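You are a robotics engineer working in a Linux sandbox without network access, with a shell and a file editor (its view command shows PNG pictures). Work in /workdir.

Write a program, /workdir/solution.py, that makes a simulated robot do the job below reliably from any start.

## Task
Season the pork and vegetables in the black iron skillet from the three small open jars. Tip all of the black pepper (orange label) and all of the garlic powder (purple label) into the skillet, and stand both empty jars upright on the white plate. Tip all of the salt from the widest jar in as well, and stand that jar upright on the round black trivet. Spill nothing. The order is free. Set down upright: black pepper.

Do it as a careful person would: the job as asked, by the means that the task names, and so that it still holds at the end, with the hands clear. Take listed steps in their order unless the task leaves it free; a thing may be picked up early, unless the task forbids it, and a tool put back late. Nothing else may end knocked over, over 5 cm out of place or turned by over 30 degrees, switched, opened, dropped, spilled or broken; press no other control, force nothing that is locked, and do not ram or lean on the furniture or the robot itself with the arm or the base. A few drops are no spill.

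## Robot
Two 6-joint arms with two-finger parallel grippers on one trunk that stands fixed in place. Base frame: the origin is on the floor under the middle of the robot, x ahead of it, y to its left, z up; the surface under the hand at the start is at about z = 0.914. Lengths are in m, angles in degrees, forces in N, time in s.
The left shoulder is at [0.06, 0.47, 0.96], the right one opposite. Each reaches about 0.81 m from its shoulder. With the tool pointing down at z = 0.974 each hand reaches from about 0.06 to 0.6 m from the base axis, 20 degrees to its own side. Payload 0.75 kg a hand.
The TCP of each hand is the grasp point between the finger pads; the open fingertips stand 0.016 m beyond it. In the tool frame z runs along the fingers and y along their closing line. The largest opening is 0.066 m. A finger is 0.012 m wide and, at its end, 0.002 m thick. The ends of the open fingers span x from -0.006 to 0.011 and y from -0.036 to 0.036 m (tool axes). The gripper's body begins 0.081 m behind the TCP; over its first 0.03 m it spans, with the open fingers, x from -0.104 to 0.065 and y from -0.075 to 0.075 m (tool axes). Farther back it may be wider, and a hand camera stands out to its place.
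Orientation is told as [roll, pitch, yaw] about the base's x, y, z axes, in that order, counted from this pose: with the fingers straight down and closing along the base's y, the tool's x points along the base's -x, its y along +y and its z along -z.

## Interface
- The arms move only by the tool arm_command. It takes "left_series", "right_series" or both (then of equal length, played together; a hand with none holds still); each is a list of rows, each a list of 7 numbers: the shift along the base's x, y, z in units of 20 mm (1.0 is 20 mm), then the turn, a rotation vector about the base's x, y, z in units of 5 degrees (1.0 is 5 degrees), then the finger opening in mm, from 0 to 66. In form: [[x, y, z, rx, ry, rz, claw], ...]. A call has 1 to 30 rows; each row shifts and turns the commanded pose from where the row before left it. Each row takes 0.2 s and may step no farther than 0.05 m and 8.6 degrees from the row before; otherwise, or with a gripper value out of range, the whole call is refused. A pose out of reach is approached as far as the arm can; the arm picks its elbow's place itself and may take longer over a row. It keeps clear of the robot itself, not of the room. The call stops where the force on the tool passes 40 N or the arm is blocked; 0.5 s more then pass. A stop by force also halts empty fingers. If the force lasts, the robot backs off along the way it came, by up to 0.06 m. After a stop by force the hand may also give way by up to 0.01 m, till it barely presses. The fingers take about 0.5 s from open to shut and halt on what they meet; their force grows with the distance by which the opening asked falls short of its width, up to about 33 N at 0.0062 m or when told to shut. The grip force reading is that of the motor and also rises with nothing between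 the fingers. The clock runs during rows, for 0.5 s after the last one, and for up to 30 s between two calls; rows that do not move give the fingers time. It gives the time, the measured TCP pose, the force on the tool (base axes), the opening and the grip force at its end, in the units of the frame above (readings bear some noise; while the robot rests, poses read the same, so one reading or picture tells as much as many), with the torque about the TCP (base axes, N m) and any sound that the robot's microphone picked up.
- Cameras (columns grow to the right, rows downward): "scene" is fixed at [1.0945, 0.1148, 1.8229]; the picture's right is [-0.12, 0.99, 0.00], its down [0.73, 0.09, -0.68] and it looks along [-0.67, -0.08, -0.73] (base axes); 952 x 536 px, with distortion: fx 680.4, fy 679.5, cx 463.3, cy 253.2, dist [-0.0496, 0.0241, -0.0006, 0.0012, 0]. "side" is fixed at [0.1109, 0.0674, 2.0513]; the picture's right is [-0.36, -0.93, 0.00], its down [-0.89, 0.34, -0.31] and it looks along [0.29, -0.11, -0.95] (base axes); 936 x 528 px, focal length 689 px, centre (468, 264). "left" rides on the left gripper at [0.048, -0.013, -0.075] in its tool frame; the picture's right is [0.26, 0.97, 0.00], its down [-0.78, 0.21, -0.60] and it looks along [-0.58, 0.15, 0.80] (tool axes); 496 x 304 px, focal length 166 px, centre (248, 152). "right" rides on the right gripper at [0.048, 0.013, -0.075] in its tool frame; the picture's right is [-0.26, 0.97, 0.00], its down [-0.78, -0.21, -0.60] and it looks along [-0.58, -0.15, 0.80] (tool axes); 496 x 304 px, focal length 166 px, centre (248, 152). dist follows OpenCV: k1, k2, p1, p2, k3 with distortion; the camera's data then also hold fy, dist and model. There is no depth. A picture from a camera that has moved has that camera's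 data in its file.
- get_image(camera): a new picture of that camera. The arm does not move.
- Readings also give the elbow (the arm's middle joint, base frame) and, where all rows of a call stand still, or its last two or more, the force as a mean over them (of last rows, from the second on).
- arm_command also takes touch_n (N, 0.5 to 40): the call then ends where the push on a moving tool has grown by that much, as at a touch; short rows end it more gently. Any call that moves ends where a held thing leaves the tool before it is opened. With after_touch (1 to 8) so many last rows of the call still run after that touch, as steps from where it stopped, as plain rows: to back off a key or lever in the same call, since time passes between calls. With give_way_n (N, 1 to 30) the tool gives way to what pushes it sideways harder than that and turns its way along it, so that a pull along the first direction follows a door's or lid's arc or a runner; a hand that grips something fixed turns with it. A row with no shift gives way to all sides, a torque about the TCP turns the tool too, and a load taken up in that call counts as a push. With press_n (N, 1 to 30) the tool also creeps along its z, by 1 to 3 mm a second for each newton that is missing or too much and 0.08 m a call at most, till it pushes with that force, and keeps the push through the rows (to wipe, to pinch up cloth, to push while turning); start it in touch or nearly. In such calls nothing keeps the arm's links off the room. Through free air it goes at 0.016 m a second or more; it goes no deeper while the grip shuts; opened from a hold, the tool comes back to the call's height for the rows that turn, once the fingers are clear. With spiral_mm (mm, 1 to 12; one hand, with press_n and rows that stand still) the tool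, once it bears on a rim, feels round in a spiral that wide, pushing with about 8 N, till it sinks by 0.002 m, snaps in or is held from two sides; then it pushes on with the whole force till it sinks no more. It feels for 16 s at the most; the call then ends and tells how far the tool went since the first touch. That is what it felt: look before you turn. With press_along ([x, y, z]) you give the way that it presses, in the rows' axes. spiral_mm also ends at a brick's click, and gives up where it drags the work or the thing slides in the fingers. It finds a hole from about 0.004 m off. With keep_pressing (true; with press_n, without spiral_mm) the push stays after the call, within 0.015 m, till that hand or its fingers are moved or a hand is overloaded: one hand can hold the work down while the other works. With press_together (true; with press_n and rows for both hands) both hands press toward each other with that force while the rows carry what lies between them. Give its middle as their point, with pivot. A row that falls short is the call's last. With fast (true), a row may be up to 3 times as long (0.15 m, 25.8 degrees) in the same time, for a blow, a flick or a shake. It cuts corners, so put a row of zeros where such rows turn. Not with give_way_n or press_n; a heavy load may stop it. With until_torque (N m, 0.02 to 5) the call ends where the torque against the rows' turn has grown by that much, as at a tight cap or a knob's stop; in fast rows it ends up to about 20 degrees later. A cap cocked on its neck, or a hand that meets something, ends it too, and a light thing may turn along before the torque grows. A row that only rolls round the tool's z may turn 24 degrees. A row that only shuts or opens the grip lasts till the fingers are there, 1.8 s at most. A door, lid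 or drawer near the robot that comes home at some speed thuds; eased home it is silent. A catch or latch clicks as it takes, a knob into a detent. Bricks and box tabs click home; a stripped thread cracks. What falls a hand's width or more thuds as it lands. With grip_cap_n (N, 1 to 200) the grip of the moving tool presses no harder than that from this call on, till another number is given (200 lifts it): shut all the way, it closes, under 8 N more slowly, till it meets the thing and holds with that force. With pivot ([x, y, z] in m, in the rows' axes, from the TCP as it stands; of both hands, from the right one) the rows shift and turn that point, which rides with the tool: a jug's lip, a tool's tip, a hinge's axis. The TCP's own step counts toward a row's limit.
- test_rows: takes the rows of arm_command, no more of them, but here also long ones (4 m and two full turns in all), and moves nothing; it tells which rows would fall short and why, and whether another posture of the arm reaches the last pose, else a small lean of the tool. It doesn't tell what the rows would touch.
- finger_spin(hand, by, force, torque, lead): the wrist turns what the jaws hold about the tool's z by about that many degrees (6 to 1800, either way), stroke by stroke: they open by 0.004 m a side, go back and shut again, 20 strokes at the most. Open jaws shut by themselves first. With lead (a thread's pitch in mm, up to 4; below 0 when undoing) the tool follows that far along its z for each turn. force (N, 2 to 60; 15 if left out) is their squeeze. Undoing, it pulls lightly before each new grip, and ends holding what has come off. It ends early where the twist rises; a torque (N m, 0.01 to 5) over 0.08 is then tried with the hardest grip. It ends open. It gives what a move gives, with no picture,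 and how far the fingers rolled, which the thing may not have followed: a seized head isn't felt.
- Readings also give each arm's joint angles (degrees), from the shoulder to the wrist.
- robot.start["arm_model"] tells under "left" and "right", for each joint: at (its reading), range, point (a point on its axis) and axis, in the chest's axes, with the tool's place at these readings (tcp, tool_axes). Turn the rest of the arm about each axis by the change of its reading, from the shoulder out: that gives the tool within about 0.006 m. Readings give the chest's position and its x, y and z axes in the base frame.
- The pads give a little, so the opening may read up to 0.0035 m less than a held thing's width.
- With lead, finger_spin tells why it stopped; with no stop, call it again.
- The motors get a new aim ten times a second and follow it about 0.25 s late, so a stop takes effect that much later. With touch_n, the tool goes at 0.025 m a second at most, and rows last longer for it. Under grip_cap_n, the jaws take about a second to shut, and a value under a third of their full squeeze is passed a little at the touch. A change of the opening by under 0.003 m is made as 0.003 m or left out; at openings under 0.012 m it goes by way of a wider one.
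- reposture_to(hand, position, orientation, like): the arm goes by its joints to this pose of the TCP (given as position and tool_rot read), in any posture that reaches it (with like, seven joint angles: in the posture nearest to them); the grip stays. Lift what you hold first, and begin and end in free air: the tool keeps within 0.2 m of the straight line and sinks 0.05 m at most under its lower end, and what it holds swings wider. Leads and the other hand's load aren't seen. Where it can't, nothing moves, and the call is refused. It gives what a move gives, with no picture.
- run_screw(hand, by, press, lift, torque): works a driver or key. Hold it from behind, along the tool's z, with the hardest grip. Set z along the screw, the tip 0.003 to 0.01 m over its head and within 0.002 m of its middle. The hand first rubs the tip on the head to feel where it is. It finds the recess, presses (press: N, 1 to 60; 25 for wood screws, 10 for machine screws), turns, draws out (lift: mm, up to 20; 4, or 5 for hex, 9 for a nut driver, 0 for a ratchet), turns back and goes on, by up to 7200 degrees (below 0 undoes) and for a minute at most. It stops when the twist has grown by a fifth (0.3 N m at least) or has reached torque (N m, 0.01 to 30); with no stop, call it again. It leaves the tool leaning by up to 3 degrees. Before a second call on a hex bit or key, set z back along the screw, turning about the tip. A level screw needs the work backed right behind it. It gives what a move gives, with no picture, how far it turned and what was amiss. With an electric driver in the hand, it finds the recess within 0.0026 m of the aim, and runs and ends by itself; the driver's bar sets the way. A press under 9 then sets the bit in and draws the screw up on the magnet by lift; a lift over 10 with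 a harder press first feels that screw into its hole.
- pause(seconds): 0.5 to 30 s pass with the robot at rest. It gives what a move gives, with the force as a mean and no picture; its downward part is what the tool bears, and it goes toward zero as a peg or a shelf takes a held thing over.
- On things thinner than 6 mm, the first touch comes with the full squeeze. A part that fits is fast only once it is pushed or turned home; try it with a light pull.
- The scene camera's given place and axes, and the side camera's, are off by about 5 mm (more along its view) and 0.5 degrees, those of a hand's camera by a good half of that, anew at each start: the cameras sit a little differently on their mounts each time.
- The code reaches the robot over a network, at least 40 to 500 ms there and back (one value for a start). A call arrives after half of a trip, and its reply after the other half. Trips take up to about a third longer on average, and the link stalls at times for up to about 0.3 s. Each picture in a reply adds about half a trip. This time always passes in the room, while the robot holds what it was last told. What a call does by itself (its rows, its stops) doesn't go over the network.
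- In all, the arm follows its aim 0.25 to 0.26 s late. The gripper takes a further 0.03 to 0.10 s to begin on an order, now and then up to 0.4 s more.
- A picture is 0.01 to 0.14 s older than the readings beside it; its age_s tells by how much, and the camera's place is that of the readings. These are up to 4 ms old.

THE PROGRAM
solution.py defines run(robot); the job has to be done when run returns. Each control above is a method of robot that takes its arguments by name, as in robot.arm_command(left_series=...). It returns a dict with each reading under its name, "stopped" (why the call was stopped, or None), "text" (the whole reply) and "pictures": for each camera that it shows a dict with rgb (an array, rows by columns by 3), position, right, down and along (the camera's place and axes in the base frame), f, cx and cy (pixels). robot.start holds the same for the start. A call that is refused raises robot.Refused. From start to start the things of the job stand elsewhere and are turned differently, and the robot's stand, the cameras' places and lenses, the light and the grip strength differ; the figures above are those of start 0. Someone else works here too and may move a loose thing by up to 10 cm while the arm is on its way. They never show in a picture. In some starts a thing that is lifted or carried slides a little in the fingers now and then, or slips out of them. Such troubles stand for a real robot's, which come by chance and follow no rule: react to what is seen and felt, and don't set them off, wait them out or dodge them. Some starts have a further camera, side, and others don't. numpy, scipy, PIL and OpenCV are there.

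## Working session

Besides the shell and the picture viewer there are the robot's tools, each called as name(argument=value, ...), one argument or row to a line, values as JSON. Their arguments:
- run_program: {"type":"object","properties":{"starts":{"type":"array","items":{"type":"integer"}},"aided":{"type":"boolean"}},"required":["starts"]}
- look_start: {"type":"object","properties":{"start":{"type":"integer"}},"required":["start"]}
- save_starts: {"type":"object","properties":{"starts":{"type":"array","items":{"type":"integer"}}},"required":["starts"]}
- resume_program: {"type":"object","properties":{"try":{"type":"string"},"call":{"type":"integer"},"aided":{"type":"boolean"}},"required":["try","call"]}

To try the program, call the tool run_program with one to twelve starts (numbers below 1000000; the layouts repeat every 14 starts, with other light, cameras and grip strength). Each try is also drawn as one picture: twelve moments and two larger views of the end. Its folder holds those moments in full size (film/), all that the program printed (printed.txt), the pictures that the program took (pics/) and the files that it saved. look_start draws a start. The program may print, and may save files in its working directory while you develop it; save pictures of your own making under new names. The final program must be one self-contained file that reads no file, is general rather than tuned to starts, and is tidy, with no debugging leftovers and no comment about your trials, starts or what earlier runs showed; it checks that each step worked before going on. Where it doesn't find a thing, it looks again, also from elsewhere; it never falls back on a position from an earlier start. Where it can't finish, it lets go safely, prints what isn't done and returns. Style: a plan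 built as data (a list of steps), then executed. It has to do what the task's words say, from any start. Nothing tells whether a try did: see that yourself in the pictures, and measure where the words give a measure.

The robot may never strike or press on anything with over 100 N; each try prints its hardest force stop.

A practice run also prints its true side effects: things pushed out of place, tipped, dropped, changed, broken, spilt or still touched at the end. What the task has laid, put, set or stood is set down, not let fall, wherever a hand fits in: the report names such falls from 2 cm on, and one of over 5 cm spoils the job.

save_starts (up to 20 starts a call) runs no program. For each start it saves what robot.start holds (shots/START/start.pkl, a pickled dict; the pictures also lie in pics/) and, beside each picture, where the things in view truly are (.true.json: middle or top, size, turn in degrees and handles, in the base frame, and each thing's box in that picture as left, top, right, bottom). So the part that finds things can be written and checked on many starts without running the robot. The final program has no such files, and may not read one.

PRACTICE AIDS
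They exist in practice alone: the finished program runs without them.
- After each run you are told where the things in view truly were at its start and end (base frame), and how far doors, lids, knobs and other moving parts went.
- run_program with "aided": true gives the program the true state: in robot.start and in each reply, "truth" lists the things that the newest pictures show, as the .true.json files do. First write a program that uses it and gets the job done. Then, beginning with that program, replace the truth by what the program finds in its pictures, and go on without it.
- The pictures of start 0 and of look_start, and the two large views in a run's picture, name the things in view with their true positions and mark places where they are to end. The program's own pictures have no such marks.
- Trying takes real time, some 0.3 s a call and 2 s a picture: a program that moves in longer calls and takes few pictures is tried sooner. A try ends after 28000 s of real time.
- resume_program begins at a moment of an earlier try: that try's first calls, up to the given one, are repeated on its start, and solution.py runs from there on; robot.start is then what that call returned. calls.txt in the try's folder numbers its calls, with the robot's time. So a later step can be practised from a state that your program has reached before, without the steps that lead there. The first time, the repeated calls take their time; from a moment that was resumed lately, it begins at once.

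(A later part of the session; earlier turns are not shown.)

```bash
cd /workdir; cat src/e_job.py src/z_dev.py
```

```text
# ---------------------------------------------------------------- the job

LOOKOUTS = ((-35, 0.36), (0, 0.36), (0, 0.52), (-35, 0.52))     # left arm's bearing, distance
APPROACH = ((0.085, 0.007), (0.062, 0.0025), (0.0, 0.003))      # distance from the grip, tolerance
TRIES = 9           # setbacks allowed for each jar


class Job:
    """The steps of the job, and the map of the counter that they share."""

    def __init__(self, robot):
        self.robot = robot
        self.arms = [Arm(robot, "left"), Arm(robot, "right")]
        self.cameras = {name: np.zeros(3) for name in robot.start["pictures"]
                        if name not in ("left", "right")}   # the fixed ones, with their errors
        self.places = {}        # the foot of each thing that is not in a hand
        self.hands = {}         # the arm that serves each jar
        self.origins = {}       # where each jar was taken from
        self.mishaps = {}       # where the hand was at each jar's last setback
        self.widths = {}        # how wide each jar was in a fresh grip
        self.stood = {}         # where each finished jar stands, counted from its dish
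        self.emptied, self.setbacks = set(), Counter()

    # ------------------------------------------------------------ the map

    def fixed_views(self):
        views = []
        for name, error in self.cameras.items():
            view = View(self.robot.get_image(camera=name)["pictures"][name])
            view.position -= error
            view.hide(solid for arm in self.arms for solid in arm.solids())
            views.append(view)
        return views

    def align_cameras(self):
        """Makes each fixed camera agree with the map, which then holds when one is blocked."""
        for name, view in zip(self.cameras, self.fixed_views()):
            seen = {kind: locate([view], kind, foot[2], {}, foot, 0.03) for kind, foot in self.places.items()}
            errors = [foot - self.places[kind] for kind, foot in seen.items() if foot is not None]
            if errors:
                self.cameras[name] += np.median(errors, axis=0)

    def enter(self, kind, foot):
        """Puts a thing on the map; a jar may stand on a dish."""
        floors = [dish.floor for dish in (PLATE, TRIVET) if kind in JARS and dish in self.places
                  and apart(foot, self.places[dish]) < dish.radius]
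        self.places[kind] = at_height(foot, COUNTER_Z + max(floors, default=0.0))

    def update_map(self):
        """Brings the map up to date by the fixed cameras; a thing that is gone leaves it."""
        views, old, self.places = self.fixed_views(), self.places, {}
        for kind in (PLATE, SKILLET, TRIVET, GARLIC, PEPPER, SALT):
            if kind in self.stood or any(arm.jar is kind for arm in self.arms):
                continue
            foot = locate(views, kind, old[kind][2], self.places, old[kind]) if kind in old else None
            if foot is None:
                foot = locate(views, kind, COUNTER_Z, self.places)
            if foot is not None:
                self.enter(kind, foot)
                self.places.update({jar: foot + offset for jar, offset in self.stood.items()
                                    if DESTINATION[jar] is kind})

    def need(self, *kinds):
        """Makes sure that the things are on the map, if need be by looking from elsewhere."""
        def missing():
            return [kind for kind in kinds if kind not in self.places]

        self.update_map()
        free = [arm for arm in self.arms if arm.jar is None]
        if missing():
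            for arm in free:
                self.park(arm)
            self.update_map()
        for arm in free:
            sense = np.sign(arm.shoulder[1])
            for bearing, distance in LOOKOUTS:
                if not missing():
                    return
                point = at_height(arm.shoulder + distance * heading(sense * bearing), 1.17)
                self.swing(arm, pose_at(point, sense * (bearing + 25), 50, sense * 180))
                view = arm.look()
                for kind in missing():
                    foot = locate([view], kind, COUNTER_Z, self.places)
                    if foot is not None:
                        self.enter(kind, foot)
            self.park(arm)
        if missing():
            raise Setback("not found: " + ", ".join(kind.name for kind in missing()))

    def need_unmoved(self, point):
        """Makes sure by the fixed cameras that nothing near the point has been moved."""
        before = dict(self.places)
        self.update_map()
        for kind, foot in before.items():
            if apart(foot, point) < 0.3 and apart(foot, self.places.get(kind, foot)) > 0.018:
                raise Setback(f"the {kind.name} is not where it was")

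    # ------------------------------------------------------------ close looks

    def sight(self, arm, kind, foot, stance=UPRIGHT, reach=0.016):
        """The foot of the thing as the hand camera sees it, close to the given one."""
        to_rim = stance[:, 2] * kind.rim_height
        rim, score = fit_rim(arm.look(past_jar=True), kind, foot + to_rim, reach, 0.016, stance)
        if score > 0.28:
            return rim - to_rim
        if kind in JARS:
            raise Setback(f"the hand camera does not see the {kind.name} in its place")
        return foot     # the fingers may hide all of a dish's rim

    def hover(self, arm, pose, kind):
        """Swings to a pose that overlooks the thing, and gives its foot as seen from there."""
        self.swing(arm, within_reach(arm, pose))
        mapped = self.places[kind]
        self.need_unmoved(mapped)
        view = arm.look(past_jar=True)
        foot = locate([view], kind, mapped[2], self.places if kind in JARS else {}, mapped)
        if foot is None:
            if kind not in self.places:
                raise Setback(f"the {kind.name} is not where it was")
            return mapped
        if apart(foot, mapped) > 0.05:
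            self.enter(kind, foot)
            raise Setback(f"the {kind.name} is not where it was")
        self.places.setdefault(kind, mapped)
        rim, score = fit_rim(view, kind, foot + UP * kind.rim_height, 0.01, 0.016)
        return rim - UP * kind.rim_height if score > 0.3 else foot

    def watch_grip(self, arm):
        """Learns from the hand camera how the jar sits in the fingers."""
        jar = arm.jar
        foot, axis = arm.jar_line()
        across = arm.axes()[:, 1]
        ring_axes = np.column_stack([np.cross(across, axis), across, axis])
        rim, score = fit_rim(arm.look(), jar, foot + axis * (jar.rim_height - 0.008), 0.015, 0.028, ring_axes)
        if score > 0.33:
            arm.jar_foot = arm.axes().T @ (rim - axis * jar.rim_height - arm.position()) * [1, 0, 1]

    def need_firm_grip(self, arm):
        """A jar that has slid down to its neck is put back and gripped anew."""
        jar = arm.jar
        depth = jar.rim_height + arm.jar_foot @ arm.jar_axis
        if (depth < 0.01 or arm.width() < self.widths[jar] - 0.002) and self.setbacks[jar] < TRIES / 2:
            raise Setback(f"the {jar.name} has slid in the fingers", remedy=("put_back",))

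    # ------------------------------------------------------------ moves

    def swing(self, arm, pose):
        """Goes by the joints to a pose high above the things."""
        arm.follow(best_swing(arm, arm.route(pose)[0], self.places), 0.15 if arm.jar else 0.22)
        arm.aim = pose

    def rise(self, arm):
        """Takes the hand up clear of the things; open fingers first draw back."""
        pose = arm.aim = arm.pose()
        if pose[2] < CARRY_Z - 0.02:
            back = backed_off(pose, 0.05 if arm.jar is None and pose[2] < 1.0 else 0.0)
            arm.move(back, within_reach(arm, moved(back, UP * (CARRY_Z - back[2]))), speed=0.08)

    def park(self, arm):
        if not arm.parked():
            self.rise(arm)
            arm.follow(best_swing(arm, arm.home, self.places), 0.22)

    def close_on(self, arm, jar, grip, foot, stance=UPRIGHT):
        """Steers the open fingers around the jar by the hand camera, and shuts them."""
        for distance, within in APPROACH:
            for _ in range(3):
                aimed_at = foot
                arm.move(moved(backed_off(grip, distance), foot), speed=0.05 + distance / 2, within=within)
                foot = self.sight(arm, jar, foot, stance, 0.016 + distance / 10)
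                if apart(foot, aimed_at) < 0.003 + distance / 20:
                    break
        arm.set_claw(2 * jar.radius + 0.006, 2 * jar.radius, 0.0)
        if not -0.008 < arm.width() - 2 * jar.radius < 0.004:
            raise Setback(f"the fingers missed the {jar.name}")
        arm.jar, arm.sense = jar, np.sign(grip[3] - arm.bearing(foot)) or 1
        arm.jar_axis = arm.axes().T @ stance[:, 2]
        arm.jar_foot = arm.axes().T @ (foot - arm.position()) * [1, 0, 1]
        self.origins[jar], self.widths[jar] = at_height(foot, COUNTER_Z), arm.width()
        self.places.pop(jar, None)

    def set_down(self, arm, pose):
        """Lowers the jar toward the pose till it bears on something, lets go and draws back."""
        arm.move(moved(pose, UP * 0.016), speed=0.05, within=0.004)
        heights = [arm.position()[2]]
        while len(heights) < 3 or heights[-3] - heights[-1] > 0.0015 or heights[-1] < arm.aim[2] + 0.004:
            if arm.aim[2] < pose[2] - 0.03:
                raise Setback(f"the {arm.jar.name} met nothing to stand on")
            arm.move(moved(arm.aim, -UP * 0.0025), speed=0.02)
            heights.append(arm.position()[2])
        jar, foot = arm.jar, arm.jar_line()[0]
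        arm.jar = None
        arm.set_claw(2 * jar.radius, 2 * jar.radius + 0.006, OPEN)
        arm.aim = arm.pose()
        arm.move(backed_off(arm.aim, 0.07), speed=0.06)
        return foot

    # ------------------------------------------------------------ steps

    def take(self, jar):
        """Grips the jar, guided by the hand camera, and lifts it."""
        arm = self.hands[jar]
        if arm.jar is jar:
            return
        self.need(jar)
        grip = best_grip(arm, jar, self.places[jar], self.places)[1]
        foot = self.hover(arm, moved(backed_off(grip, 0.07), self.places[jar] + UP * 0.07), jar)
        self.close_on(arm, jar, grip, foot)
        self.rise(arm)
        self.watch_grip(arm)
        self.need_firm_grip(arm)

    def retrieve(self, jar):
        """Looks whether the jar has fallen over; if so, grips it as it lies and rights it in the air.

        The pale salt jar cannot be made out on its side, so it is only ever sought upright.
        """
        arm = self.hands[jar]
        if not arm.parked():
            self.mishaps[jar] = arm.position()
        if arm.jar is jar or jar not in self.mishaps:
            return
        self.park(arm)
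        fallen = jar is not SALT and locate_fallen(self.fixed_views(), jar, self.places, self.mishaps[jar])
        if not fallen:
            return
        foot, stance = fallen
        hazard, grip = best_grip(arm, jar, foot, self.places, stance)
        if hazard > 4:
            raise Setback(f"the {jar.name} lies where the hand cannot get at it")
        self.swing(arm, within_reach(arm, moved(backed_off(grip, 0.085), foot + UP * 0.08)))
        self.close_on(arm, jar, grip, foot, stance)
        above, (azimuth, pitch, _) = at_height(arm.position(), CARRY_Z), grip[3:]
        righting = (pose_at(above, azimuth, pitch + 20, 0),
                    pose_at(above, arm.bearing(above) + arm.sense * 25, 90 - pitch, arm.sense * 180))
        arm.move(*(within_reach(arm, pose) for pose in righting), speed=0.08)
        self.watch_grip(arm)

    def tip(self, jar):
        """Rolls the jar mouth down over the skillet, lets it run out and rights it again."""
        arm = self.hands[jar]
        self.need(SKILLET)
        foot = self.hover(arm, best_tipping(arm, self.places)[0], SKILLET)
        self.need_firm_grip(arm)
        middle = at_height((foot + self.places[SKILLET]) / 2, COUNTER_Z)
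        poses = best_tipping(arm, {**self.places, SKILLET: middle})
        if apart(landing(arm, poses[-2]), middle) > SKILLET.radius - 0.045:
            raise Setback("the skillet is out of reach")
        arm.move(*poses[:3], speed=0.08, within=0.008)
        arm.move(*poses[3:], speed=0.04)
        arm.call("pause", seconds=2.0)
        arm.move(*poses[-2::-1], speed=0.08)

    def stand(self, jar):
        """Sets the jar down on its dish once it is seen to be empty, and sees that it stands."""
        arm, dish = self.hands[jar], DESTINATION[jar]
        self.need(dish)
        follower = next((other for other in others(self.places, jar)
                         if DESTINATION.get(other) is dish and other not in self.stood), None)
        offset = best_spot(arm, jar, dish, self.places, follower)[1]
        spot = self.places[dish] + offset
        grip = best_grip(arm, jar, spot, self.places)[1]
        middle = self.hover(arm, moved(grip, spot + UP * 0.1 - 0.13 * heading(grip[3])), dish)
        pose = moved(grip, at_height(middle, COUNTER_Z) + offset)
        arm.move(within_reach(arm, moved(pose, UP * 0.1)), moved(pose, UP * 0.05), speed=0.08, within=0.009)
        self.need_unmoved(spot)
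        self.watch_grip(arm)
        grip = best_grip(arm, jar, spot, self.places)[1]
        middle = at_height(self.sight(arm, dish, middle), COUNTER_Z)
        if speckle(arm.look(), jar, *arm.jar_line()) < 0.2:
            self.emptied.add(jar)
        elif self.setbacks[jar] < TRIES / 2:
            raise Setback(f"the {jar.name} is not empty", remedy=("tip",))
        self.places[jar] = spot
        foot = self.sight(arm, jar, self.set_down(arm, moved(grip, middle + offset)))
        if apart(foot, middle) > dish.radius - jar.radius - 0.01:
            raise Setback(f"the {jar.name} does not stand well on the {dish.name}")
        self.stood[jar] = at_height(foot - middle, dish.floor)
        self.rise(arm)

    def put_back(self, jar):
        """Stands the jar on a free place at or close to where it came from."""
        arm = self.hands[jar]
        if arm.jar is not jar:
            return
        self.update_map()
        spots = [self.origins[jar] + spoke * distance for distance in (0, 0.04, 0.08) for spoke in spokes(8)]
        spot = min(spots, key=lambda foot: crowding(np.array([[*foot, 0.005]]), self.places))
        pose = moved(best_grip(arm, jar, spot, self.places)[1], spot)
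        self.swing(arm, within_reach(arm, moved(pose, UP * 0.1)))
        arm.move(moved(pose, UP * 0.04), speed=0.08)
        self.set_down(arm, pose)
        self.enter(jar, spot)
        self.rise(arm)

    def withdraw(self, jar):
        """Takes the jar's arm back to where it started."""
        self.park(self.hands[jar])

    def check(self, jar):
        """With the hands clear, sees that the jar still stands upright on its dish."""
        self.need(jar)
        foot = self.places[jar]
        if jar not in self.stood or locate(self.fixed_views(), jar, foot[2], {}, foot, 0.03) is None:
            self.stood.pop(jar, None)
            raise Setback(f"the {jar.name} is not seen on the {DESTINATION[jar].name}",
                          remedy=("take", "stand", "withdraw"))

    # ------------------------------------------------------------ plan

    def plan(self):
        """The list of steps. The plate's two jars come in the order that leaves the hand most room."""
        self.need(*DISHES, *JARS)
        self.align_cameras()
        places = self.places
        for jar in JARS:
            self.hands[jar] = min(self.arms, key=lambda arm: max(
                apart(arm.shoulder, places[kind]) for kind in (jar, DESTINATION[jar])))

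        def hazard(pair):
            first, second = pair
            return (best_grip(self.hands[first], first, places[first], places)[0]
                    + best_spot(self.hands[first], first, PLATE, places, second)[0])

        order = [*min((PEPPER, GARLIC), (GARLIC, PEPPER), key=hazard), SALT]
        steps = []
        for jar, following in zip(order, order[1:] + [None]):
            steps += [("take", jar), ("tip", jar), ("stand", jar)]
            if self.hands.get(following) is not self.hands[jar]:
                steps.append(("withdraw", jar))
        return steps + [("check", jar) for jar in order]

    def recover(self, arm):
        """Takes the hand clear after a setback. It opens only if it carries nothing."""
        try:
            if arm.jar is None and arm.claw < OPEN:
                arm.set_claw(OPEN)
            self.rise(arm)
        except Setback as setback:
            print(f"while taking the hand clear: {setback}")

    def execute(self, plan):
        """Runs the steps. A failed one is tried again, after its remedy and with the jar in hand."""
        steps = deque(plan)
        while steps:
            action, jar = steps.popleft()
            try:
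                getattr(self, action)(jar)
            except Setback as setback:
                print(f"{action}, {jar.name}: {setback}")
                self.recover(self.hands[jar])
                self.setbacks[jar] += 1
                if self.setbacks[jar] < TRIES:
                    in_hand = ["retrieve", "take"] if action in ("take", "tip", "stand") else []
                    again = [*setback.remedy, *in_hand, action]
                else:
                    steps = deque(step for step in steps if step[1] is not jar)
                    again = ["put_back", "withdraw"] if self.setbacks[jar] < 2 * TRIES else []
                steps.extendleft((step, jar) for step in reversed(again))

    def report(self):
        undone = [f"the {jar.name} is not emptied" for jar in JARS if jar not in self.emptied]
        undone += [f"the {jar.name} does not stand on the {DESTINATION[jar].name}"
                   for jar in JARS if jar not in self.stood]
        print("Not done: " + "; ".join(undone) if undone else "All three jars are emptied and stand in place.")


def run(robot):
    job = Job(robot)
    try:
        job.execute(job.plan())
    except Setback as setback:
        print(setback)
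    job.report()


# ---- development wrapper
import pickle as _pk, time as _tm, sys as _sys, traceback as _tb
np.set_printoptions(precision=4, suppress=True, linewidth=200)
_OUT = []; _LOG = []; _TR = {}
_NM = {PEPPER:'black pepper jar',GARLIC:'garlic powder jar',SALT:'coarse salt jar',SKILLET:'iron skillet',PLATE:'side plate',TRIVET:'trivet'}
def _P(*a): _OUT.append(' '.join(str(x) for x in a))
def _tag():
    f = _sys._getframe(2); n = []
    while f:
        if f.f_code.co_name not in ('run', '_run0', 'execute', 'call', 'w', '<listcomp>', '_wg') and f.f_globals is globals(): n.append(f.f_code.co_name)
        f = f.f_back
    return '/'.join(n[::-1])
def _true(k):
    t = _TR.get(_NM[k])
    if t is None: return None
    return np.array([t['centre'][0] - (0.0625 if k is SKILLET else 0), t['centre'][1], t['foot_top_z'][0]])
class _Spy:
    def __init__(s, r):
        s._r = r; s.start = r.start; s.Refused = r.Refused; s.n = 0
        _LOG.append(('start', r.start)); s.truth(r.start)
    def truth(s, rep):
        for t in rep.get('truth', []) or []:
            o = _TR.get(t['name'])
            if o and t['name'] in _NM.values() and (np.linalg.norm(np.subtract(o['centre'], t['centre'])) > 0.0015 or abs(o.get('tilt', 0) - t.get('tilt', 0)) > 1):
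                _P('      TRUE', t['name'], t['centre'], 'tilt', t.get('tilt'))
            _TR[t['name']] = t
    def __getattr__(s, name):
        f = getattr(s._r, name)
        def w(**k):
            tag = _tag(); s.n += 1
            rep = f(**k); _LOG.append((tag, rep))
            if name == 'get_image': _P(s.n, tag, 'pic', k['camera'])
            else:
                h = 'left' if 'left_series' in k else 'right' if 'right_series' in k else None
                if h:
                    r = np.array(k[h + '_series'])
                    _P(s.n, tag, 't%.1f' % rep['t'], h[0], len(r), 'd', (r[:, :3].sum(0) * 20).round(1), 'at', np.array(rep[h + '_position']), 'F', rep[h + '_contact_force'], 'w', rep[h + '_width'], rep['stopped'] or '')
                    if 'sound' in rep['text'].lower() or 'heard' in rep['text'].lower(): _P('      SOUND', [l for l in rep['text'].split('\n') if 'sound' in l.lower() or 'heard' in l.lower()])
            s.truth(rep)
            return rep
        return w
_fit0, _loc0, _run0, _print0 = fit_rim, locate, run, print
def fit_rim(view, kind, centre, *a):
    c, s = _fit0(view, kind, centre, *a); t = _true(kind)
    _P('      fit', kind.name, 's%.2f' % s, 'shift', ((c - centre) * 1000).round(1), 'err', None if t is None else ((c - UP * kind.rim_height - t) * 1000).round(1))
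    return c, s
def locate(views, kind, *a, **k):
    f = _loc0(views, kind, *a, **k); t = _true(kind)
    if f is None or t is None or apart(f, t) > 0.015 or views[0].focal[0] < 300:
        _P('      locate', kind.name, f, 'err', None if t is None or f is None else ((f - t) * 1000).round(0))
    return f
_gs0 = speckle
def speckle(view, jar, foot, axis):
    g = _gs0(view, jar, foot, axis); _P('      grains', jar.name, '%.2f' % g); return g
_wg0 = Job.watch_grip
def _wg(s, arm):
    ok = _wg0(s, arm); t = _true(arm.jar)
    _P('      grip', 'ok', 'height %.1f' % (-arm.jar_foot @ arm.jar_axis * 1000), 'true', None if t is None else round((arm.position()[2] - t[2]) * 1000, 1), 'foot', arm.jar_foot * 1000)
    _LOG[-1][1]['line'] = (arm.jar.name, *arm.jar_line(arm.position(), arm.axes()))
    return ok
Job.watch_grip = _wg
def print(*a):
    _P('>>>', *a); _print0(*a)
def run(robot):
    t0 = _tm.process_time()
    try: _run0(_Spy(robot))
    except Exception:
        _P(_tb.format_exc()); _print0(_tb.format_exc()[-600:])
    finally:
        _P('cpu', _tm.process_time() - t0)
        open('out.txt', 'w').write('\n'.join(_OUT) + '\n')
        _pk.dump(_LOG, open('log.pkl', 'wb'))
```

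```bash
cd /workdir; grep -n -i "salt" runs/015_start13/out.txt | head -40; echo; awk '/take\/close_on/{f=1} f' runs/015_start13/out.txt | tail -120 | cut -c1-220
```

```text
208:      locate salt jar [ 0.5149 -0.2723  0.914 ] err [ 2. -1.  0.]
209:      fit salt jar s0.75 shift [0.5 0.1 1.7] err [ 2.4 -1.3  1.7]
212:      fit salt jar s0.75 shift [-1.  -1.6  0. ] err [ 1.4 -2.9  1.7]
215:      fit salt jar s0.73 shift [-0.3  0.4 -0.8] err [ 1.1 -2.5  1. ]
218:      fit salt jar s0.72 shift [-1.9  1.5 -1.7] err [-0.8 -1.  -0.8]
221:      TRUE coarse salt jar [0.514, -0.276, 1.044] tilt 3
223:      fit salt jar s0.42 shift [  0.5 -17.4  24.2] err [  3.  -14.9  43.1]
225:>>> take, salt jar: the salt jar has slid in the fingers
230:      TRUE coarse salt jar [0.517, -0.263, 1.014] tilt 3
232:      TRUE coarse salt jar [0.516, -0.259, 0.955] tilt 3
234:      TRUE coarse salt jar [0.519, -0.256, 0.955] tilt 6
237:>>> put_back, salt jar: the right arm was stopped: stopped in row 2 (right hand): the force on the tool passed its limit at 40 N (the readings are from after the stop); the commanded pose is now the measured one
239:      TRUE coarse salt jar [0.523, -0.257, 1.042] tilt 6
242:      TRUE coarse salt jar [0.524, -0.256, 1.044] tilt 5
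245:      TRUE coarse salt jar [0.515, -0.263, 1.015] tilt 7
247:      TRUE coarse salt jar [0.515, -0.262, 0.956] tilt 8
249:      TRUE coarse salt jar [0.519, -0.257, 0.957] tilt 13
251:      TRUE coarse salt jar [0.521, -0.257, 0.957] tilt 14
252:>>> put_back, salt jar: the right arm was stopped: stopped in row 3 (right hand): the force on the tool passed its limit at 41 N (the readings are from after the stop); the commanded pose is now the measured one
254:      TRUE coarse salt jar [0.524, -0.258, 1.043] tilt 15
259:      TRUE coarse salt jar [0.514, -0.266, 1.013] tilt 17
261:      TRUE coarse salt jar [0.515, -0.263, 0.96] tilt 17
263:      TRUE coarse salt jar [0.518, -0.257, 0.958] tilt 24
266:>>> put_back, salt jar: the right arm was stopped: stopped in row 3 (right hand): the force on the tool passed its limit at 48 N (the readings are from after the stop); the commanded pose is now the measured one
268:      TRUE coarse salt jar [0.522, -0.258, 1.047] tilt 26
273:      TRUE coarse salt jar [0.513, -0.266, 1.018] tilt 28
275:      TRUE coarse salt jar [0.513, -0.266, 0.961] tilt 28
277:      TRUE coarse salt jar [0.517, -0.26, 0.959] tilt 35
280:>>> put_back, salt jar: the right arm was stopped: stopped in row 3 (right hand): the force on the tool passed its limit at 41 N (the readings are from after the stop); the commanded pose is now the measured one
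282:      TRUE coarse salt jar [0.522, -0.261, 1.047] tilt 37
287:      TRUE coarse salt jar [0.512, -0.267, 1.017] tilt 39
289:      TRUE coarse salt jar [0.512, -0.267, 0.964] tilt 39
291:      TRUE coarse salt jar [0.516, -0.261, 0.958] tilt 47
295:>>> put_back, salt jar: the right arm was stopped: stopped in row 3 (right hand): the force on the tool passed its limit at 41 N (the readings are from after the stop); the commanded pose is now the measured one
297:      TRUE coarse salt jar [0.519, -0.263, 1.048] tilt 48
302:      TRUE coarse salt jar [0.512, -0.269, 1.018] tilt 50
304:      TRUE coarse salt jar [0.511, -0.269, 0.965] tilt 49
306:      TRUE coarse salt jar [0.515, -0.262, 0.956] tilt 58
308:      TRUE coarse salt jar [0.511, -0.272, 0.941] tilt 91
311:      TRUE coarse salt jar [0.513, -0.274, 0.942] tilt 91

165 put_back/swing/follow t447.1 r 4 d [ -5.6  -8.2 -55.1] at [ 0.52   -0.2561  1.0333] F [3.9, 0.4, 4.8] w 0.048 
      TRUE coarse salt jar [0.513, -0.266, 1.018] tilt 28
166 put_back/move/follow t448.6 r 4 d [  0.9  -0.3 -59.5] at [ 0.5204 -0.2571  0.9758] F [1.7, 0.5, 6.2] w 0.048 
      TRUE coarse salt jar [0.513, -0.266, 0.961] tilt 28
167 put_back/set_down/move/follow t450.0 r 4 d [  0.5   3.  -26. ] at [ 0.5251 -0.2515  0.9727] F [2.0, -0.3, 20.7] w 0.048 
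      TRUE coarse salt jar [0.517, -0.26, 0.959] tilt 35
168 put_back/set_down/move/follow t451.2 r 3 d [ -2.4  -7.  -23.2] at [ 0.5256 -0.2508  0.9721] F [-6.3, 1.3, 31.8] w 0.048 
169 put_back/set_down/move/follow t452.5 r 3 d [ -4.7  -4.9 -22.3] at [ 0.5253 -0.2503  0.9732] F [-7.2, -0.7, -2.5] w 0.048 stopped in row 3 (right hand): the force on the tool passed its limit at 41 N (the readings are
>>> put_back, salt jar: the right arm was stopped: stopped in row 3 (right hand): the force on the tool passed its limit at 41 N (the readings are from after the stop); the commanded pose is now the measured one
170 recover/rise/move/follow t455.3 r 11 d [ -0.9  -0.4 109.5] at [ 0.5291 -0.2496  1.0627] F [2.1, 1.4, -9.5] w 0.048 
      TRUE coarse salt jar [0.522, -0.261, 1.047] tilt 37
171 put_back/update_map/fixed_views pic scene
172 put_back/update_map/fixed_views pic side
      locate garlic powder jar [ 0.608 -0.22   0.914] err [ 123. -502.    8.]
173 put_back/swing/follow t457.9 r 4 d [ -6.6  -6.9 -48.7] at [ 0.5203 -0.2562  1.0315] F [9.1, 2.8, 3.3] w 0.048 
      TRUE coarse salt jar [0.512, -0.267, 1.017] tilt 39
174 put_back/move/follow t459.5 r 5 d [  1.3   0.  -63.1] at [ 0.5199 -0.2569  0.9776] F [1.3, 0.2, 4.8] w 0.048 
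      TRUE coarse salt jar [0.512, -0.267, 0.964] tilt 39
175 put_back/set_down/move/follow t460.9 r 4 d [  0.9   2.7 -27.8] at [ 0.5247 -0.2504  0.9708] F [5.8, 2.8, 18.4] w 0.048 
      TRUE coarse salt jar [0.516, -0.261, 0.958] tilt 47
176 put_back/set_down/move/follow t462.1 r 3 d [ -3.   -7.7 -21.5] at [ 0.5248 -0.2508  0.9698] F [-4.0, 5.0, 24.5] w 0.048 
177 put_back/set_down/move/follow t463.5 r 3 d [ -2.9  -5.2 -19.8] at [ 0.5245 -0.251   0.9693] F [-13.8, 2.8, 33.2] w 0.048 
178 put_back/set_down/move/follow t464.6 r 3 d [ -2.6  -5.  -19.3] at [ 0.5237 -0.2506  0.9708] F [-6.1, -1.7, -1.8] w 0.048 stopped in row 3 (right hand): the force on the tool passed its limit at 41 N (the readings are
>>> put_back, salt jar: the right arm was stopped: stopped in row 3 (right hand): the force on the tool passed its limit at 41 N (the readings are from after the stop); the commanded pose is now the measured one
179 recover/rise/move/follow t467.4 r 11 d [ -0.9  -0.4 111.9] at [ 0.527  -0.2498  1.0619] F [0.8, 0.4, -10.5] w 0.048 
      TRUE coarse salt jar [0.519, -0.263, 1.048] tilt 48
180 put_back/update_map/fixed_views pic scene
181 put_back/update_map/fixed_views pic side
      locate garlic powder jar [ 0.608 -0.22   0.914] err [ 123. -502.    8.]
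182 put_back/swing/follow t470.1 r 4 d [ -4.4  -6.7 -48.8] at [ 0.5208 -0.2563  1.0313] F [10.6, 2.4, 3.4] w 0.048 
      TRUE coarse salt jar [0.512, -0.269, 1.018] tilt 50
183 put_back/move/follow t471.7 r 5 d [  0.7   0.1 -62. ] at [ 0.5199 -0.2573  0.9778] F [2.6, 1.1, 5.4] w 0.048 
      TRUE coarse salt jar [0.511, -0.269, 0.965] tilt 49
184 put_back/set_down/move/follow t473.1 r 4 d [  0.9   3.1 -28. ] at [ 0.5245 -0.2501  0.9669] F [6.8, 5.2, 15.2] w 0.048 
      TRUE coarse salt jar [0.515, -0.262, 0.956] tilt 58
185 put_back/set_down/move/follow t474.2 r 2 d [ -2.7  -8.  -17.6] at [ 0.5217 -0.2566  0.9456] F [8.1, 3.8, 15.4] w 0.0472 
      TRUE coarse salt jar [0.511, -0.272, 0.941] tilt 91
186 put_back/set_down/move/follow t475.6 r 4 d [ 5.8  4.2 29.5] at [ 0.5213 -0.2575  0.9459] F [2.3, 0.9, -3.4] w 0.0472 
187 put_back/set_down/move/follow t476.4 r 1 d [ 2.7 -0.   4.5] at [ 0.5232 -0.2584  0.9474] F [0.5, 0.6, -5.5] w 0.0472 
      TRUE coarse salt jar [0.513, -0.274, 0.942] tilt 91
188 put_back/set_down/move/follow t477.7 r 3 d [-4.6  3.7 -8.6] at [ 0.523  -0.2571  0.9482] F [11.2, 2.4, 0.9] w 0.0472 
      TRUE coarse salt jar [0.512, -0.273, 0.943] tilt 90
189 put_back/set_down/move/follow t479.5 r 6 d [ -3.5   0.5 -20.4] at [ 0.5217 -0.256   0.9458] F [2.3, -2.4, 12.2] w 0.0472 
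      TRUE coarse salt jar [0.511, -0.271, 0.941] tilt 90
190 put_back/set_down/move/follow t480.3 r 1 d [ 1.6  0.4 -2.4] at [ 0.5222 -0.2555  0.9456] F [-4.6, -3.8, 12.6] w 0.0472 
      TRUE coarse salt jar [0.511, -0.271, 0.941] tilt 92
191 put_back/set_down/move/follow t481.3 r 2 d [-0.9 -0.6 -7. ] at [ 0.5236 -0.2535  0.9449] F [-0.6, -2.1, 18.2] w 0.0472 
      TRUE coarse salt jar [0.512, -0.269, 0.942] tilt 96
192 put_back/set_down/set_claw t483.5 r 5 d [0. 0. 0.] at [ 0.5231 -0.2534  0.9454] F [-5.0, -0.4, -3.0] w 0.0542 
      TRUE coarse salt jar [0.511, -0.272, 0.941] tilt 90
193 put_back/set_down/move/follow t485.9 r 9 d [-24.8 -40.6  69.8] at [ 0.4971 -0.2938  0.9831] F [15.9, 4.3, -3.3] w 0.0659 
194 put_back/rise/move/follow t488.9 r 12 d [-15.8 -27.5  93.5] at [ 0.4816 -0.3216  1.0724] F [1.4, 1.7, -9.8] w 0.0659 
195 retrieve/park/follow t495.6 r 30 d [-143.  -118.2   61.7] at [ 0.3409 -0.4393  1.1447] F [2.7, 1.8, -7.3] w 0.0659 
196 retrieve/park/follow t498.4 r 11 d [-40.7 -29.6  20.2] at [ 0.3012 -0.4696  1.1664] F [2.2, 1.6, -8.5] w 0.0659 
197 _take/take/need/update_map/fixed_views pic scene
198 _take/take/need/update_map/fixed_views pic side
      locate garlic powder jar [ 0.608 -0.22   0.914] err [ 123. -502.    8.]
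      locate salt jar None err None
      locate salt jar [ 0.546 -0.584  0.914] err [  35. -312.    1.]
199 _take/take/hover/swing/follow t510.1 r 30 d [152.3 -69.9 -87.6] at [ 0.4476 -0.5382  1.0885] F [1.3, 0.5, 6.6] w 0.0659 
200 _take/take/hover/swing/follow t514.5 r 19 d [ 59.8 -21.8 -26.3] at [ 0.5073 -0.5611  1.0602] F [-1.0, 0.7, 4.1] w 0.0659 
201 _take/take/hover/need_unmoved/update_map/fixed_views pic scene
202 _take/take/hover/need_unmoved/update_map/fixed_views pic side
      locate garlic powder jar [ 0.608 -0.22   0.914] err [ 123. -502.    8.]
      locate salt jar [ 0.546 -0.584  0.914] err [  35. -312.    1.]
203 _take/take/hover/look pic right
      locate salt jar None err None
204 _take/take/close_on/move/follow t523.0 r 5 d [ -6.8   7.3 -47.2] at [ 0.5008 -0.5557  1.0147] F [2.1, -0.4, 6.2] w 0.0659 
205 _take/take/close_on/sight/look pic right
      fit salt jar s0.11 shift [ 29.2 -26.   -9.5] err [  64.2 -338.    -8.5]
>>> take, salt jar: the hand camera does not see the salt jar in its place
206 recover/rise/move/follow t525.7 r 7 d [ 0.3  0.3 78.5] at [ 0.5032 -0.5548  1.072 ] F [1.2, -0.2, -8.5] w 0.0659 
207 retrieve/park/follow t532.3 r 30 d [-127.3   50.8   47.2] at [ 0.3777 -0.5056  1.1268] F [1.6, -1.2, -8.5] w 0.0659 
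208 retrieve/park/follow t536.8 r 19 d [-78.   34.2  34.5] at [ 0.302  -0.471   1.1655] F [3.9, -1.8, -6.2] w 0.0659 
209 _take/take/need/update_map/fixed_views pic scene
210 _take/take/need/update_map/fixed_views pic side
      locate garlic powder jar [ 0.608 -0.22   0.914] err [ 123. -502.    8.]
      locate salt jar [ 0.554 -0.584  0.914] err [  43. -312.    1.]
211 _take/take/hover/swing/follow t545.1 r 30 d [156.4 -50.1 -84.9] at [ 0.4518 -0.5191  1.0902] F [2.1, 0.7, 7.2] w 0.0659 
212 _take/take/hover/swing/follow t549.8 r 20 d [ 56.6 -69.4 -28.3] at [ 0.5088 -0.5879  1.0605] F [1.9, -0.5, 6.2] w 0.0659 
213 _take/take/hover/need_unmoved/update_map/fixed_views pic scene
214 _take/take/hover/need_unmoved/update_map/fixed_views pic side
      locate garlic powder jar [ 0.608 -0.22   0.914] err [ 123. -502.    8.]
      locate salt jar [ 0.548 -0.586  0.914] err [  37. -314.    1.]
215 _take/take/hover/look pic right
      locate salt jar None err None
216 _take/take/close_on/move/follow t557.3 r 5 d [ -8.5  -1.2 -47.5] at [ 0.5002 -0.589   1.0138] F [1.4, -0.2, 6.3] w 0.0659 
217 _take/take/close_on/sight/look pic right
      fit salt jar s0.15 shift [-14.   16.3 -18.7] err [  29.  -295.7  -17.7]
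>>> take, salt jar: the hand camera does not see the salt jar in its place
218 recover/rise/move/follow t560.0 r 7 d [ 0.1 -0.4 79.7] at [ 0.5031 -0.5921  1.0718] F [1.3, -0.6, -9.2] w 0.0659 
219 retrieve/park/follow t566.6 r 30 d [-122.8  108.5   48. ] at [ 0.3832 -0.484   1.129 ] F [0.9, -1.1, -8.0] w 0.0659 
220 retrieve/park/follow t571.1 r 19 d [-82.   14.8  33.8] at [ 0.3013 -0.4678  1.1665] F [3.6, -1.4, -4.6] w 0.0659 
221 _take/take/need/update_map/fixed_views pic scene
222 _take/take/need/update_map/fixed_views pic side
      locate garlic powder jar [ 0.608 -0.22   0.914] err [ 123. -502.    8.]
      locate salt jar [ 0.554 -0.584  0.914] err [  43. -312.    1.]
223 _take/take/hover/swing/follow t579.3 r 30 d [157.2 -50.7 -85.6] at [ 0.453  -0.5173  1.0901] F [0.4, 0.4, 6.4] w 0.0659 
224 _take/take/hover/swing/follow t584.0 r 20 d [ 56.4 -71.  -28.6] at [ 0.5095 -0.5875  1.0609] F [0.6, 0.7, 5.8] w 0.0659 
225 _take/take/hover/need_unmoved/update_map/fixed_views pic scene
226 _take/take/hover/need_unmoved/update_map/fixed_views pic side
      locate garlic powder jar [ 0.608 -0.22   0.914] err [ 123. -502.    8.]
      locate salt jar [ 0.548 -0.586  0.914] err [  37. -314.    1.]
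227 _take/take/hover/look pic right
      locate salt jar None err None
228 _take/take/close_on/move/follow t592.5 r 5 d [ -9.2  -1.6 -47.9] at [ 0.5008 -0.5892  1.012 ] F [1.9, 0.2, 6.5] w 0.0659 
229 _take/take/close_on/sight/look pic right
      fit salt jar s0.12 shift [-14.9  14.3 -15.2] err [  28.1 -297.7  -14.2]
>>> take, salt jar: the hand camera does not see the salt jar in its place
230 recover/rise/move/follow t595.2 r 7 d [ 0.2 -0.4 81.5] at [ 0.5026 -0.592   1.0733] F [1.9, -0.2, -9.1] w 0.0659 
231 withdraw/park/follow t601.8 r 30 d [-122.5  108.3   46.9] at [ 0.3828 -0.4844  1.1292] F [3.7, -2.4, -6.8] w 0.0659 
232 withdraw/park/follow t606.3 r 19 d [-81.7  14.8  33.4] at [ 0.3006 -0.4678  1.1665] F [2.6, -1.0, -6.4] w 0.0659 
233 check/need/update_map/fixed_views pic scene
234 check/need/update_map/fixed_views pic side
      locate garlic powder jar [ 0.608 -0.22   0.914] err [ 123. -502.    8.]
      locate salt jar [ 0.554 -0.584  0.914] err [  43. -312.    1.]
235 check/fixed_views pic scene
236 check/fixed_views pic side
>>> Not done: the garlic powder jar is not emptied; the salt jar is not emptied; the garlic powder jar does not stand on the plate; the salt jar does not stand on the trivet
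cpu 240.21499951
```

```bash
cd /workdir; cat t_v.py; cat t_slide.py; cat lib.py; cat summ.py; cat src/x_top.py src/x_lay.py src/x_res.py; cat ed.py
```

```text
from lib import *
items=[a.split(':') for a in sys.argv[1:]]
ims=[]
for run,idx in items:
    L=LOG(run); i=int(idx); ims.append(np.asarray(pic(L,i)['rgb'],np.uint8))
while len(ims)%2: ims.append(ims[0]*0)
M=np.vstack([np.hstack(ims[i:i+2]) for i in range(0,len(ims),2)])
cv2.imwrite('v/m.png',M[...,::-1])
from lib import *
import re
for d in sorted(sum([glob.glob(f'runs/{a}*') for a in sys.argv[1:]],[])):
    if not os.path.exists(d+'/out.txt'): continue
    t=open(d+'/out.txt').read().split('\n'); G=[]; cur=None
    for l in t:
        m=re.search(r' w ([\d.]+)',l)
        if 'take/set_claw' in l or 'close_on/set_claw' in l: cur={'w0':float(m[1]),'w':[],'h':[],'tilt':[]}; G.append(cur)
        elif 'set_claw' in l: cur=None
        elif cur is not None:
            if m: cur['w'].append(float(m[1])); tag=l.split()[1]
            m=re.search(r'grip ok height ([\d.-]+) true ([\w.-]+) foot \[\s*([\d.-]+)\s+\S+\s+([\d.-]+)',l)
            if m: cur['h'].append((round(float(m[3])),round(float(m[4]))))
            m=re.search(r'TRUE .*tilt (\d+)',l)
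            if m and tag.startswith('stand'): cur['tilt'].append(int(m[1]))
    print(d[5:],' | '.join('%.1f %s t%s'%((min(g['w'])-g['w0'])*1000,np.ptp(g['h'],axis=0) if g['h'] else '',g['tilt'][-3:-2]) for g in G if g['w']))
from common import *
import os,sys,time
exec(open('final.py').read())
NM={PEPPER:'black pepper jar',GARLIC:'garlic powder jar',SALT:'coarse salt jar',SKILLET:'iron skillet',PLATE:'side plate',TRIVET:'trivet'}
def LOG(d): return pickle.load(open(glob.glob(f'runs/{d}/log.pkl')[0],'rb'))
def pic(L,i): return list(L[i][1]['pictures'].values())[0]
def gray(a,k=100,o=128): return np.repeat(np.clip(a*k+o,0,255).astype(np.uint8)[...,None],3,2)
class Fake:
    def __init__(s,start): s.start=start
    def get_image(s,camera): return s.rep
def tfoot(k,T):
    t=T[NM[k]]; return np.array([t['centre'][0]-(0.0625 if k is SKILLET else 0),t['centre'][1],t['foot_top_z'][0]])
def replay(pats,tags):
    """yields run, index, tag, arm, truth, reply for hand pictures with such tags"""
    for d in sorted(sum([glob.glob(f'runs/{a}*') for a in pats],[])):
        L=pickle.load(open(d+'/log.pkl','rb')); f=Fake(L[0][1]); A={h:Arm(f,h) for h in('left','right')}; T={}; last=L[0][1]
        for i,(t,r) in enumerate(L):
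            for x in r.get('truth',[]): T[x['name']]=x
            if 'left_position' in r: last=r
            elif t.endswith('look'):
                h=list(r['pictures'])[0]; a=A[h]; a.reading=last; f.rep=r
                if t in tags: yield d[5:].replace('_start','_'),i,t,a,T,r
                elif t=='take/confirm/sight/look': a.look()
def near_jar(a,T): return min(JARS,key=lambda k:np.linalg.norm(tfoot(k,T)+UP*0.04-a.position()-0.04*a.axes()[:,2]))
import sys,glob,re
for d in sorted(sum([glob.glob(f'runs/{a}*') for a in sys.argv[1:]],[])):
    t=open(d+'/out.txt').read().split('\n')
    fits={}
    for l in t:
        m=re.match(r'\s+fit (\w+).* s(-?[\d.]+) shift',l)
        if m: fits.setdefault(m[1],[]).append(float(m[2]))
    print(d,{k:min(v) for k,v in fits.items()},t[-2])
    for i,l in enumerate(t):
        if l.startswith('>>>') or 'SOUND' in l or 'Error' in l: print('    ',i,l[:170])

# ---- experiment: topple the small jars, then do the job
_lf0 = locate_fallen
def locate_fallen(views, jar, taken, near):
    f = _lf0(views, jar, taken, near)
    _P('>>>   fallen', jar.name, 'true', _TR[_NM[jar]]['centre'], _TR[_NM[jar]].get('tilt'), None if f is None else (f[0] + f[1][:, 2] * jar.height / 2, np.degrees(np.arctan2(f[1][1, 2], f[1][0, 2])).round()))
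    return f
_take0 = Job.take; _DONE = set()
def _take(job, jar):
    if jar is SALT or jar in _DONE: return _take0(job, jar)
    _DONE.add(jar); arm = job.hands[jar]; job.need(jar)
    grip = best_grip(arm, jar, job.places[jar], job.places)[1]
    foot = job.hover(arm, moved(backed_off(grip, 0.07), job.places[jar] + UP * 0.07), jar)
    arm.set_claw(0.004)
    h = heading(grip[3]); p = pose_at(at_height(foot + 0.045 * h, COUNTER_Z + 0.085), grip[3], 58, grip[5])
    arm.move(moved(p, UP * 0.05), p, speed=0.06)
    arm.move(moved(p, -0.075 * h - UP * 0.008), speed=0.05)
    arm.move(moved(arm.aim, UP * 0.07 + 0.05 * h), speed=0.08)
    raise Setback('test: toppled %s' % _TR[_NM[jar]].get('tilt'))
Job.take = _take

# ---- experiment: lay jars down and pick them up again
_CASE = {}
_lf0 = locate_fallen
USE_TRUTH = True
def locate_fallen(views, jar, near, *a):
    c = np.array(_TR[_NM[jar]]['centre']); st = lying(_CASE['az'])
    _LOG[-1][1]['case'] = (jar.name, c, _CASE['az'], np.array(near), _TR[_NM[jar]].get('tilt'))
    if USE_TRUTH:
        return at_height(c, COUNTER_Z + jar.radius) - st[:, 2] * jar.height / 2, st
    f = _lf0(views, jar, near, *a)
    _P('      fallen', jar.name, 'true', c, round(_CASE['az']), None if f is None else (f[0] + f[1][:, 2] * jar.height / 2, np.degrees(np.arctan2(f[1][1, 2], f[1][0, 2])).round()))
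    return f
def _lay(job, arm, jar, origin, rng):
    best = None
    for _ in range(60):
        az = arm.bearing(origin) + rng.uniform(-50, 50)
        foot = at_height(origin, COUNTER_Z + jar.radius) + rng.uniform(-0.025, 0.025, 3) * [1, 1, 0]
        st = lying(az + 180)
        body = np.array([[*(foot + st[:, 2] * h), jar.radius] for h in (0.01, 0.04, 0.075)])
        if crowding(body, job.places) > 0.8: continue
        hz = best_grip(arm, jar, foot, job.places, st)[0]
        if best is None or hz < best[0]: best = (hz, az, foot, st)
        if hz < 1.5: break
    hz, az, foot, st = best
    pitch = 90 - np.degrees(np.arcsin(-arm.jar_axis[2]))
    pose = pose_at(np.zeros(3), az, pitch, 0); pose = moved(pose, foot - axes_of(pose) @ arm.jar_foot)
    above = at_height(pose, CARRY_Z)
    arm.sense = np.sign(az - arm.bearing(foot))
    job.swing(arm, within_reach(arm, pose_at(above, arm.bearing(above) + arm.sense * 25, 90 - pitch, arm.sense * 180)))
    arm.move(within_reach(arm, pose_at(above, az, pitch + 20, 0)), moved(pose, UP * 0.04) + [0, 0, 0, 0, 8, 0], speed=0.08)
    job.set_down(arm, pose + [0, 0, 0, 0, 2, 0])
    job.rise(arm)
    _CASE['az'] = az + 180
    _P('>>> laid', jar.name, 'hazard %.2f' % hz, 'slew %.0f' % (az - arm.bearing(foot)), _TR[_NM[jar]])
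def _run0(robot):
    job = Job(robot); job.plan(); rng = np.random.default_rng(int(abs(robot.start['pictures']['scene']['position'][0]) * 1e4))
    for jar in JARS:
        arm = job.hands[jar]; origin = job.places[jar]
        try:
            job.take(jar)
            for trial in range(2):
                _lay(job, arm, jar, origin, rng)
                for attempt in range(3):
                    try:
                        job.retrieve(jar); break
                    except Setback as s:
                        print('retrieve', s); job.recover(arm)
                _print0(jar.name, 'held', arm.jar is jar, arm.width(), _TR[_NM[jar]].get('tilt'))
                if arm.jar is None: break
            job.origins[jar] = origin
            job.put_back(jar)
        except Setback as s:
            print('failed', s); job.recover(arm)
        job.withdraw(jar)

_S0 = {'stopped': None, 't': 0.0, 'left_position': [0.3007, 0.4698, 1.1581], 'left_tool_rot': [0.0, 0.3, 0.1], 'left_contact_force': [-0.9, 0.6, -0.8], 'left_moment': [-0.02, -0.03, 0.04], 'left_width': 0.066, 'left_grasp_force': 0.0, 'left_joint angles': [0.0, -19.3, 0.0, 90.8, 0.1, 108.8, 0.1], 'left_elbow': [0.017, 0.4702, 1.263], 'right_position': [0.3004, -0.4701, 1.158], 'right_tool_rot': [-0.1, 0.5, -0.2], 'right_contact_force': [0.8, -0.1, 0.3], 'right_moment': [0.03, -0.05, 0.02], 'right_width': 0.066, 'right_grasp_force': 0.0, 'right_joint angles': [0.0, -19.2, 0.0, 90.8, -0.1, 108.9, 0.1], 'right_elbow': [0.017, -0.4699, 1.2631], 'chest position': [-0.0001, 0.0, 0.96], 'chest axes': [[1.0, 0.0, 0.0], [0.0, 1.0, 0.0], [0.0, 0.0, 1.0]], 'arm_model': {'left': {'at': [0.01, -19.27, 0.0, 90.83, 0.05, 108.79, 0.06], 'range': [[-175.0, 175.0], [-104.0, 70.0], [0.0, 0.0], [2.0, 178.0], [-175.0, 175.0], [-105.0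, 126.0], [-175.0, 175.0]], 'point': [[0.06, 0.47, -0.048], [0.06, 0.47, 0.0], [0.06, 0.47, 0.0], [0.0172, 0.47, 0.3028], [0.2069, 0.47, 0.3661], [0.3018, 0.47, 0.3977], [0.3012, 0.4699, 0.293]], 'axis': [[0.0, 0.0, -1.0], [0.0001, 1.0, 0.0], [0.0, 0.0, 0.0], [0.0001, 1.0, 0.0], [-0.9487, 0.0001, -0.3163], [0.0004, 1.0, -0.0008], [0.006, 0.0008, 1.0]], 'slides': [False, False, False, False, False, False, False], 'tcp': [0.3007, 0.4698, 0.198], 'tool_axes': [[-1.0, -0.0015, 0.0053], [-0.0015, 1.0, -0.0008], [-0.0053, -0.0008, -1.0]]}, 'right': {'at': [0.02, -19.24, 0.0, 90.81, -0.1, 108.94, 0.12], 'range': [[-175.0, 175.0], [-104.0, 70.0], [0.0, 0.0], [2.0, 178.0], [-175.0, 175.0], [-105.0, 126.0], [-175.0, 175.0]], 'point': [[0.06, -0.47, -0.0481], [0.06, -0.47, 0.0], [0.06, -0.47, 0.0], [0.0174, -0.47, 0.3029], [0.2071, -0.4699, 0.3661], [0.302, -0.4699, 0.3977], [0.3011, -0.4701, 0.293]], 'axis': [[0.0, 0.0, 1.0], [-0.0004, 1.0, 0.0], [0.0, 0.0, 0.0], [-0.0004, 1.0, 0.0], [0.9487, 0.0004, 0.3162], [0.0001, 1.0, -0.0016], [-0.0088, -0.0016, -1.0]], 'slides': [False, False, False, False, False, False, False], 'tcp': [0.3003, -0.4702, 0.198], 'tool_axes': [[-1.0, 0.003, 0.008], [0.003, 1.0, -0.0016], [-0.008, -0.0016, -1.0]]}}}
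def _run0(robot):
    now = robot.start
    robot.start = {**_S0, 'pictures': dict.fromkeys(('scene', 'side', 'left', 'right'))}
    job = Job(robot)
    for a in job.arms: a.reading = now
    arm = job.hands[GARLIC] = job.arms[0]; arm.claw = 0.0
    job.recover(arm)
    job.update_map(); job.places.pop(GARLIC, None); job.align_cameras()
    job.execute([(s, GARLIC) for s in ('retrieve', 'take', 'tip', 'stand', 'withdraw', 'check')])
    job.report()
def edit(p, pairs):
    s=open(p).read()
    for a,b in pairs:
        assert s.count(a)==1,(p,a,s.count(a))
        s=s.replace(a,b)
    open(p,'w').write(s)
```

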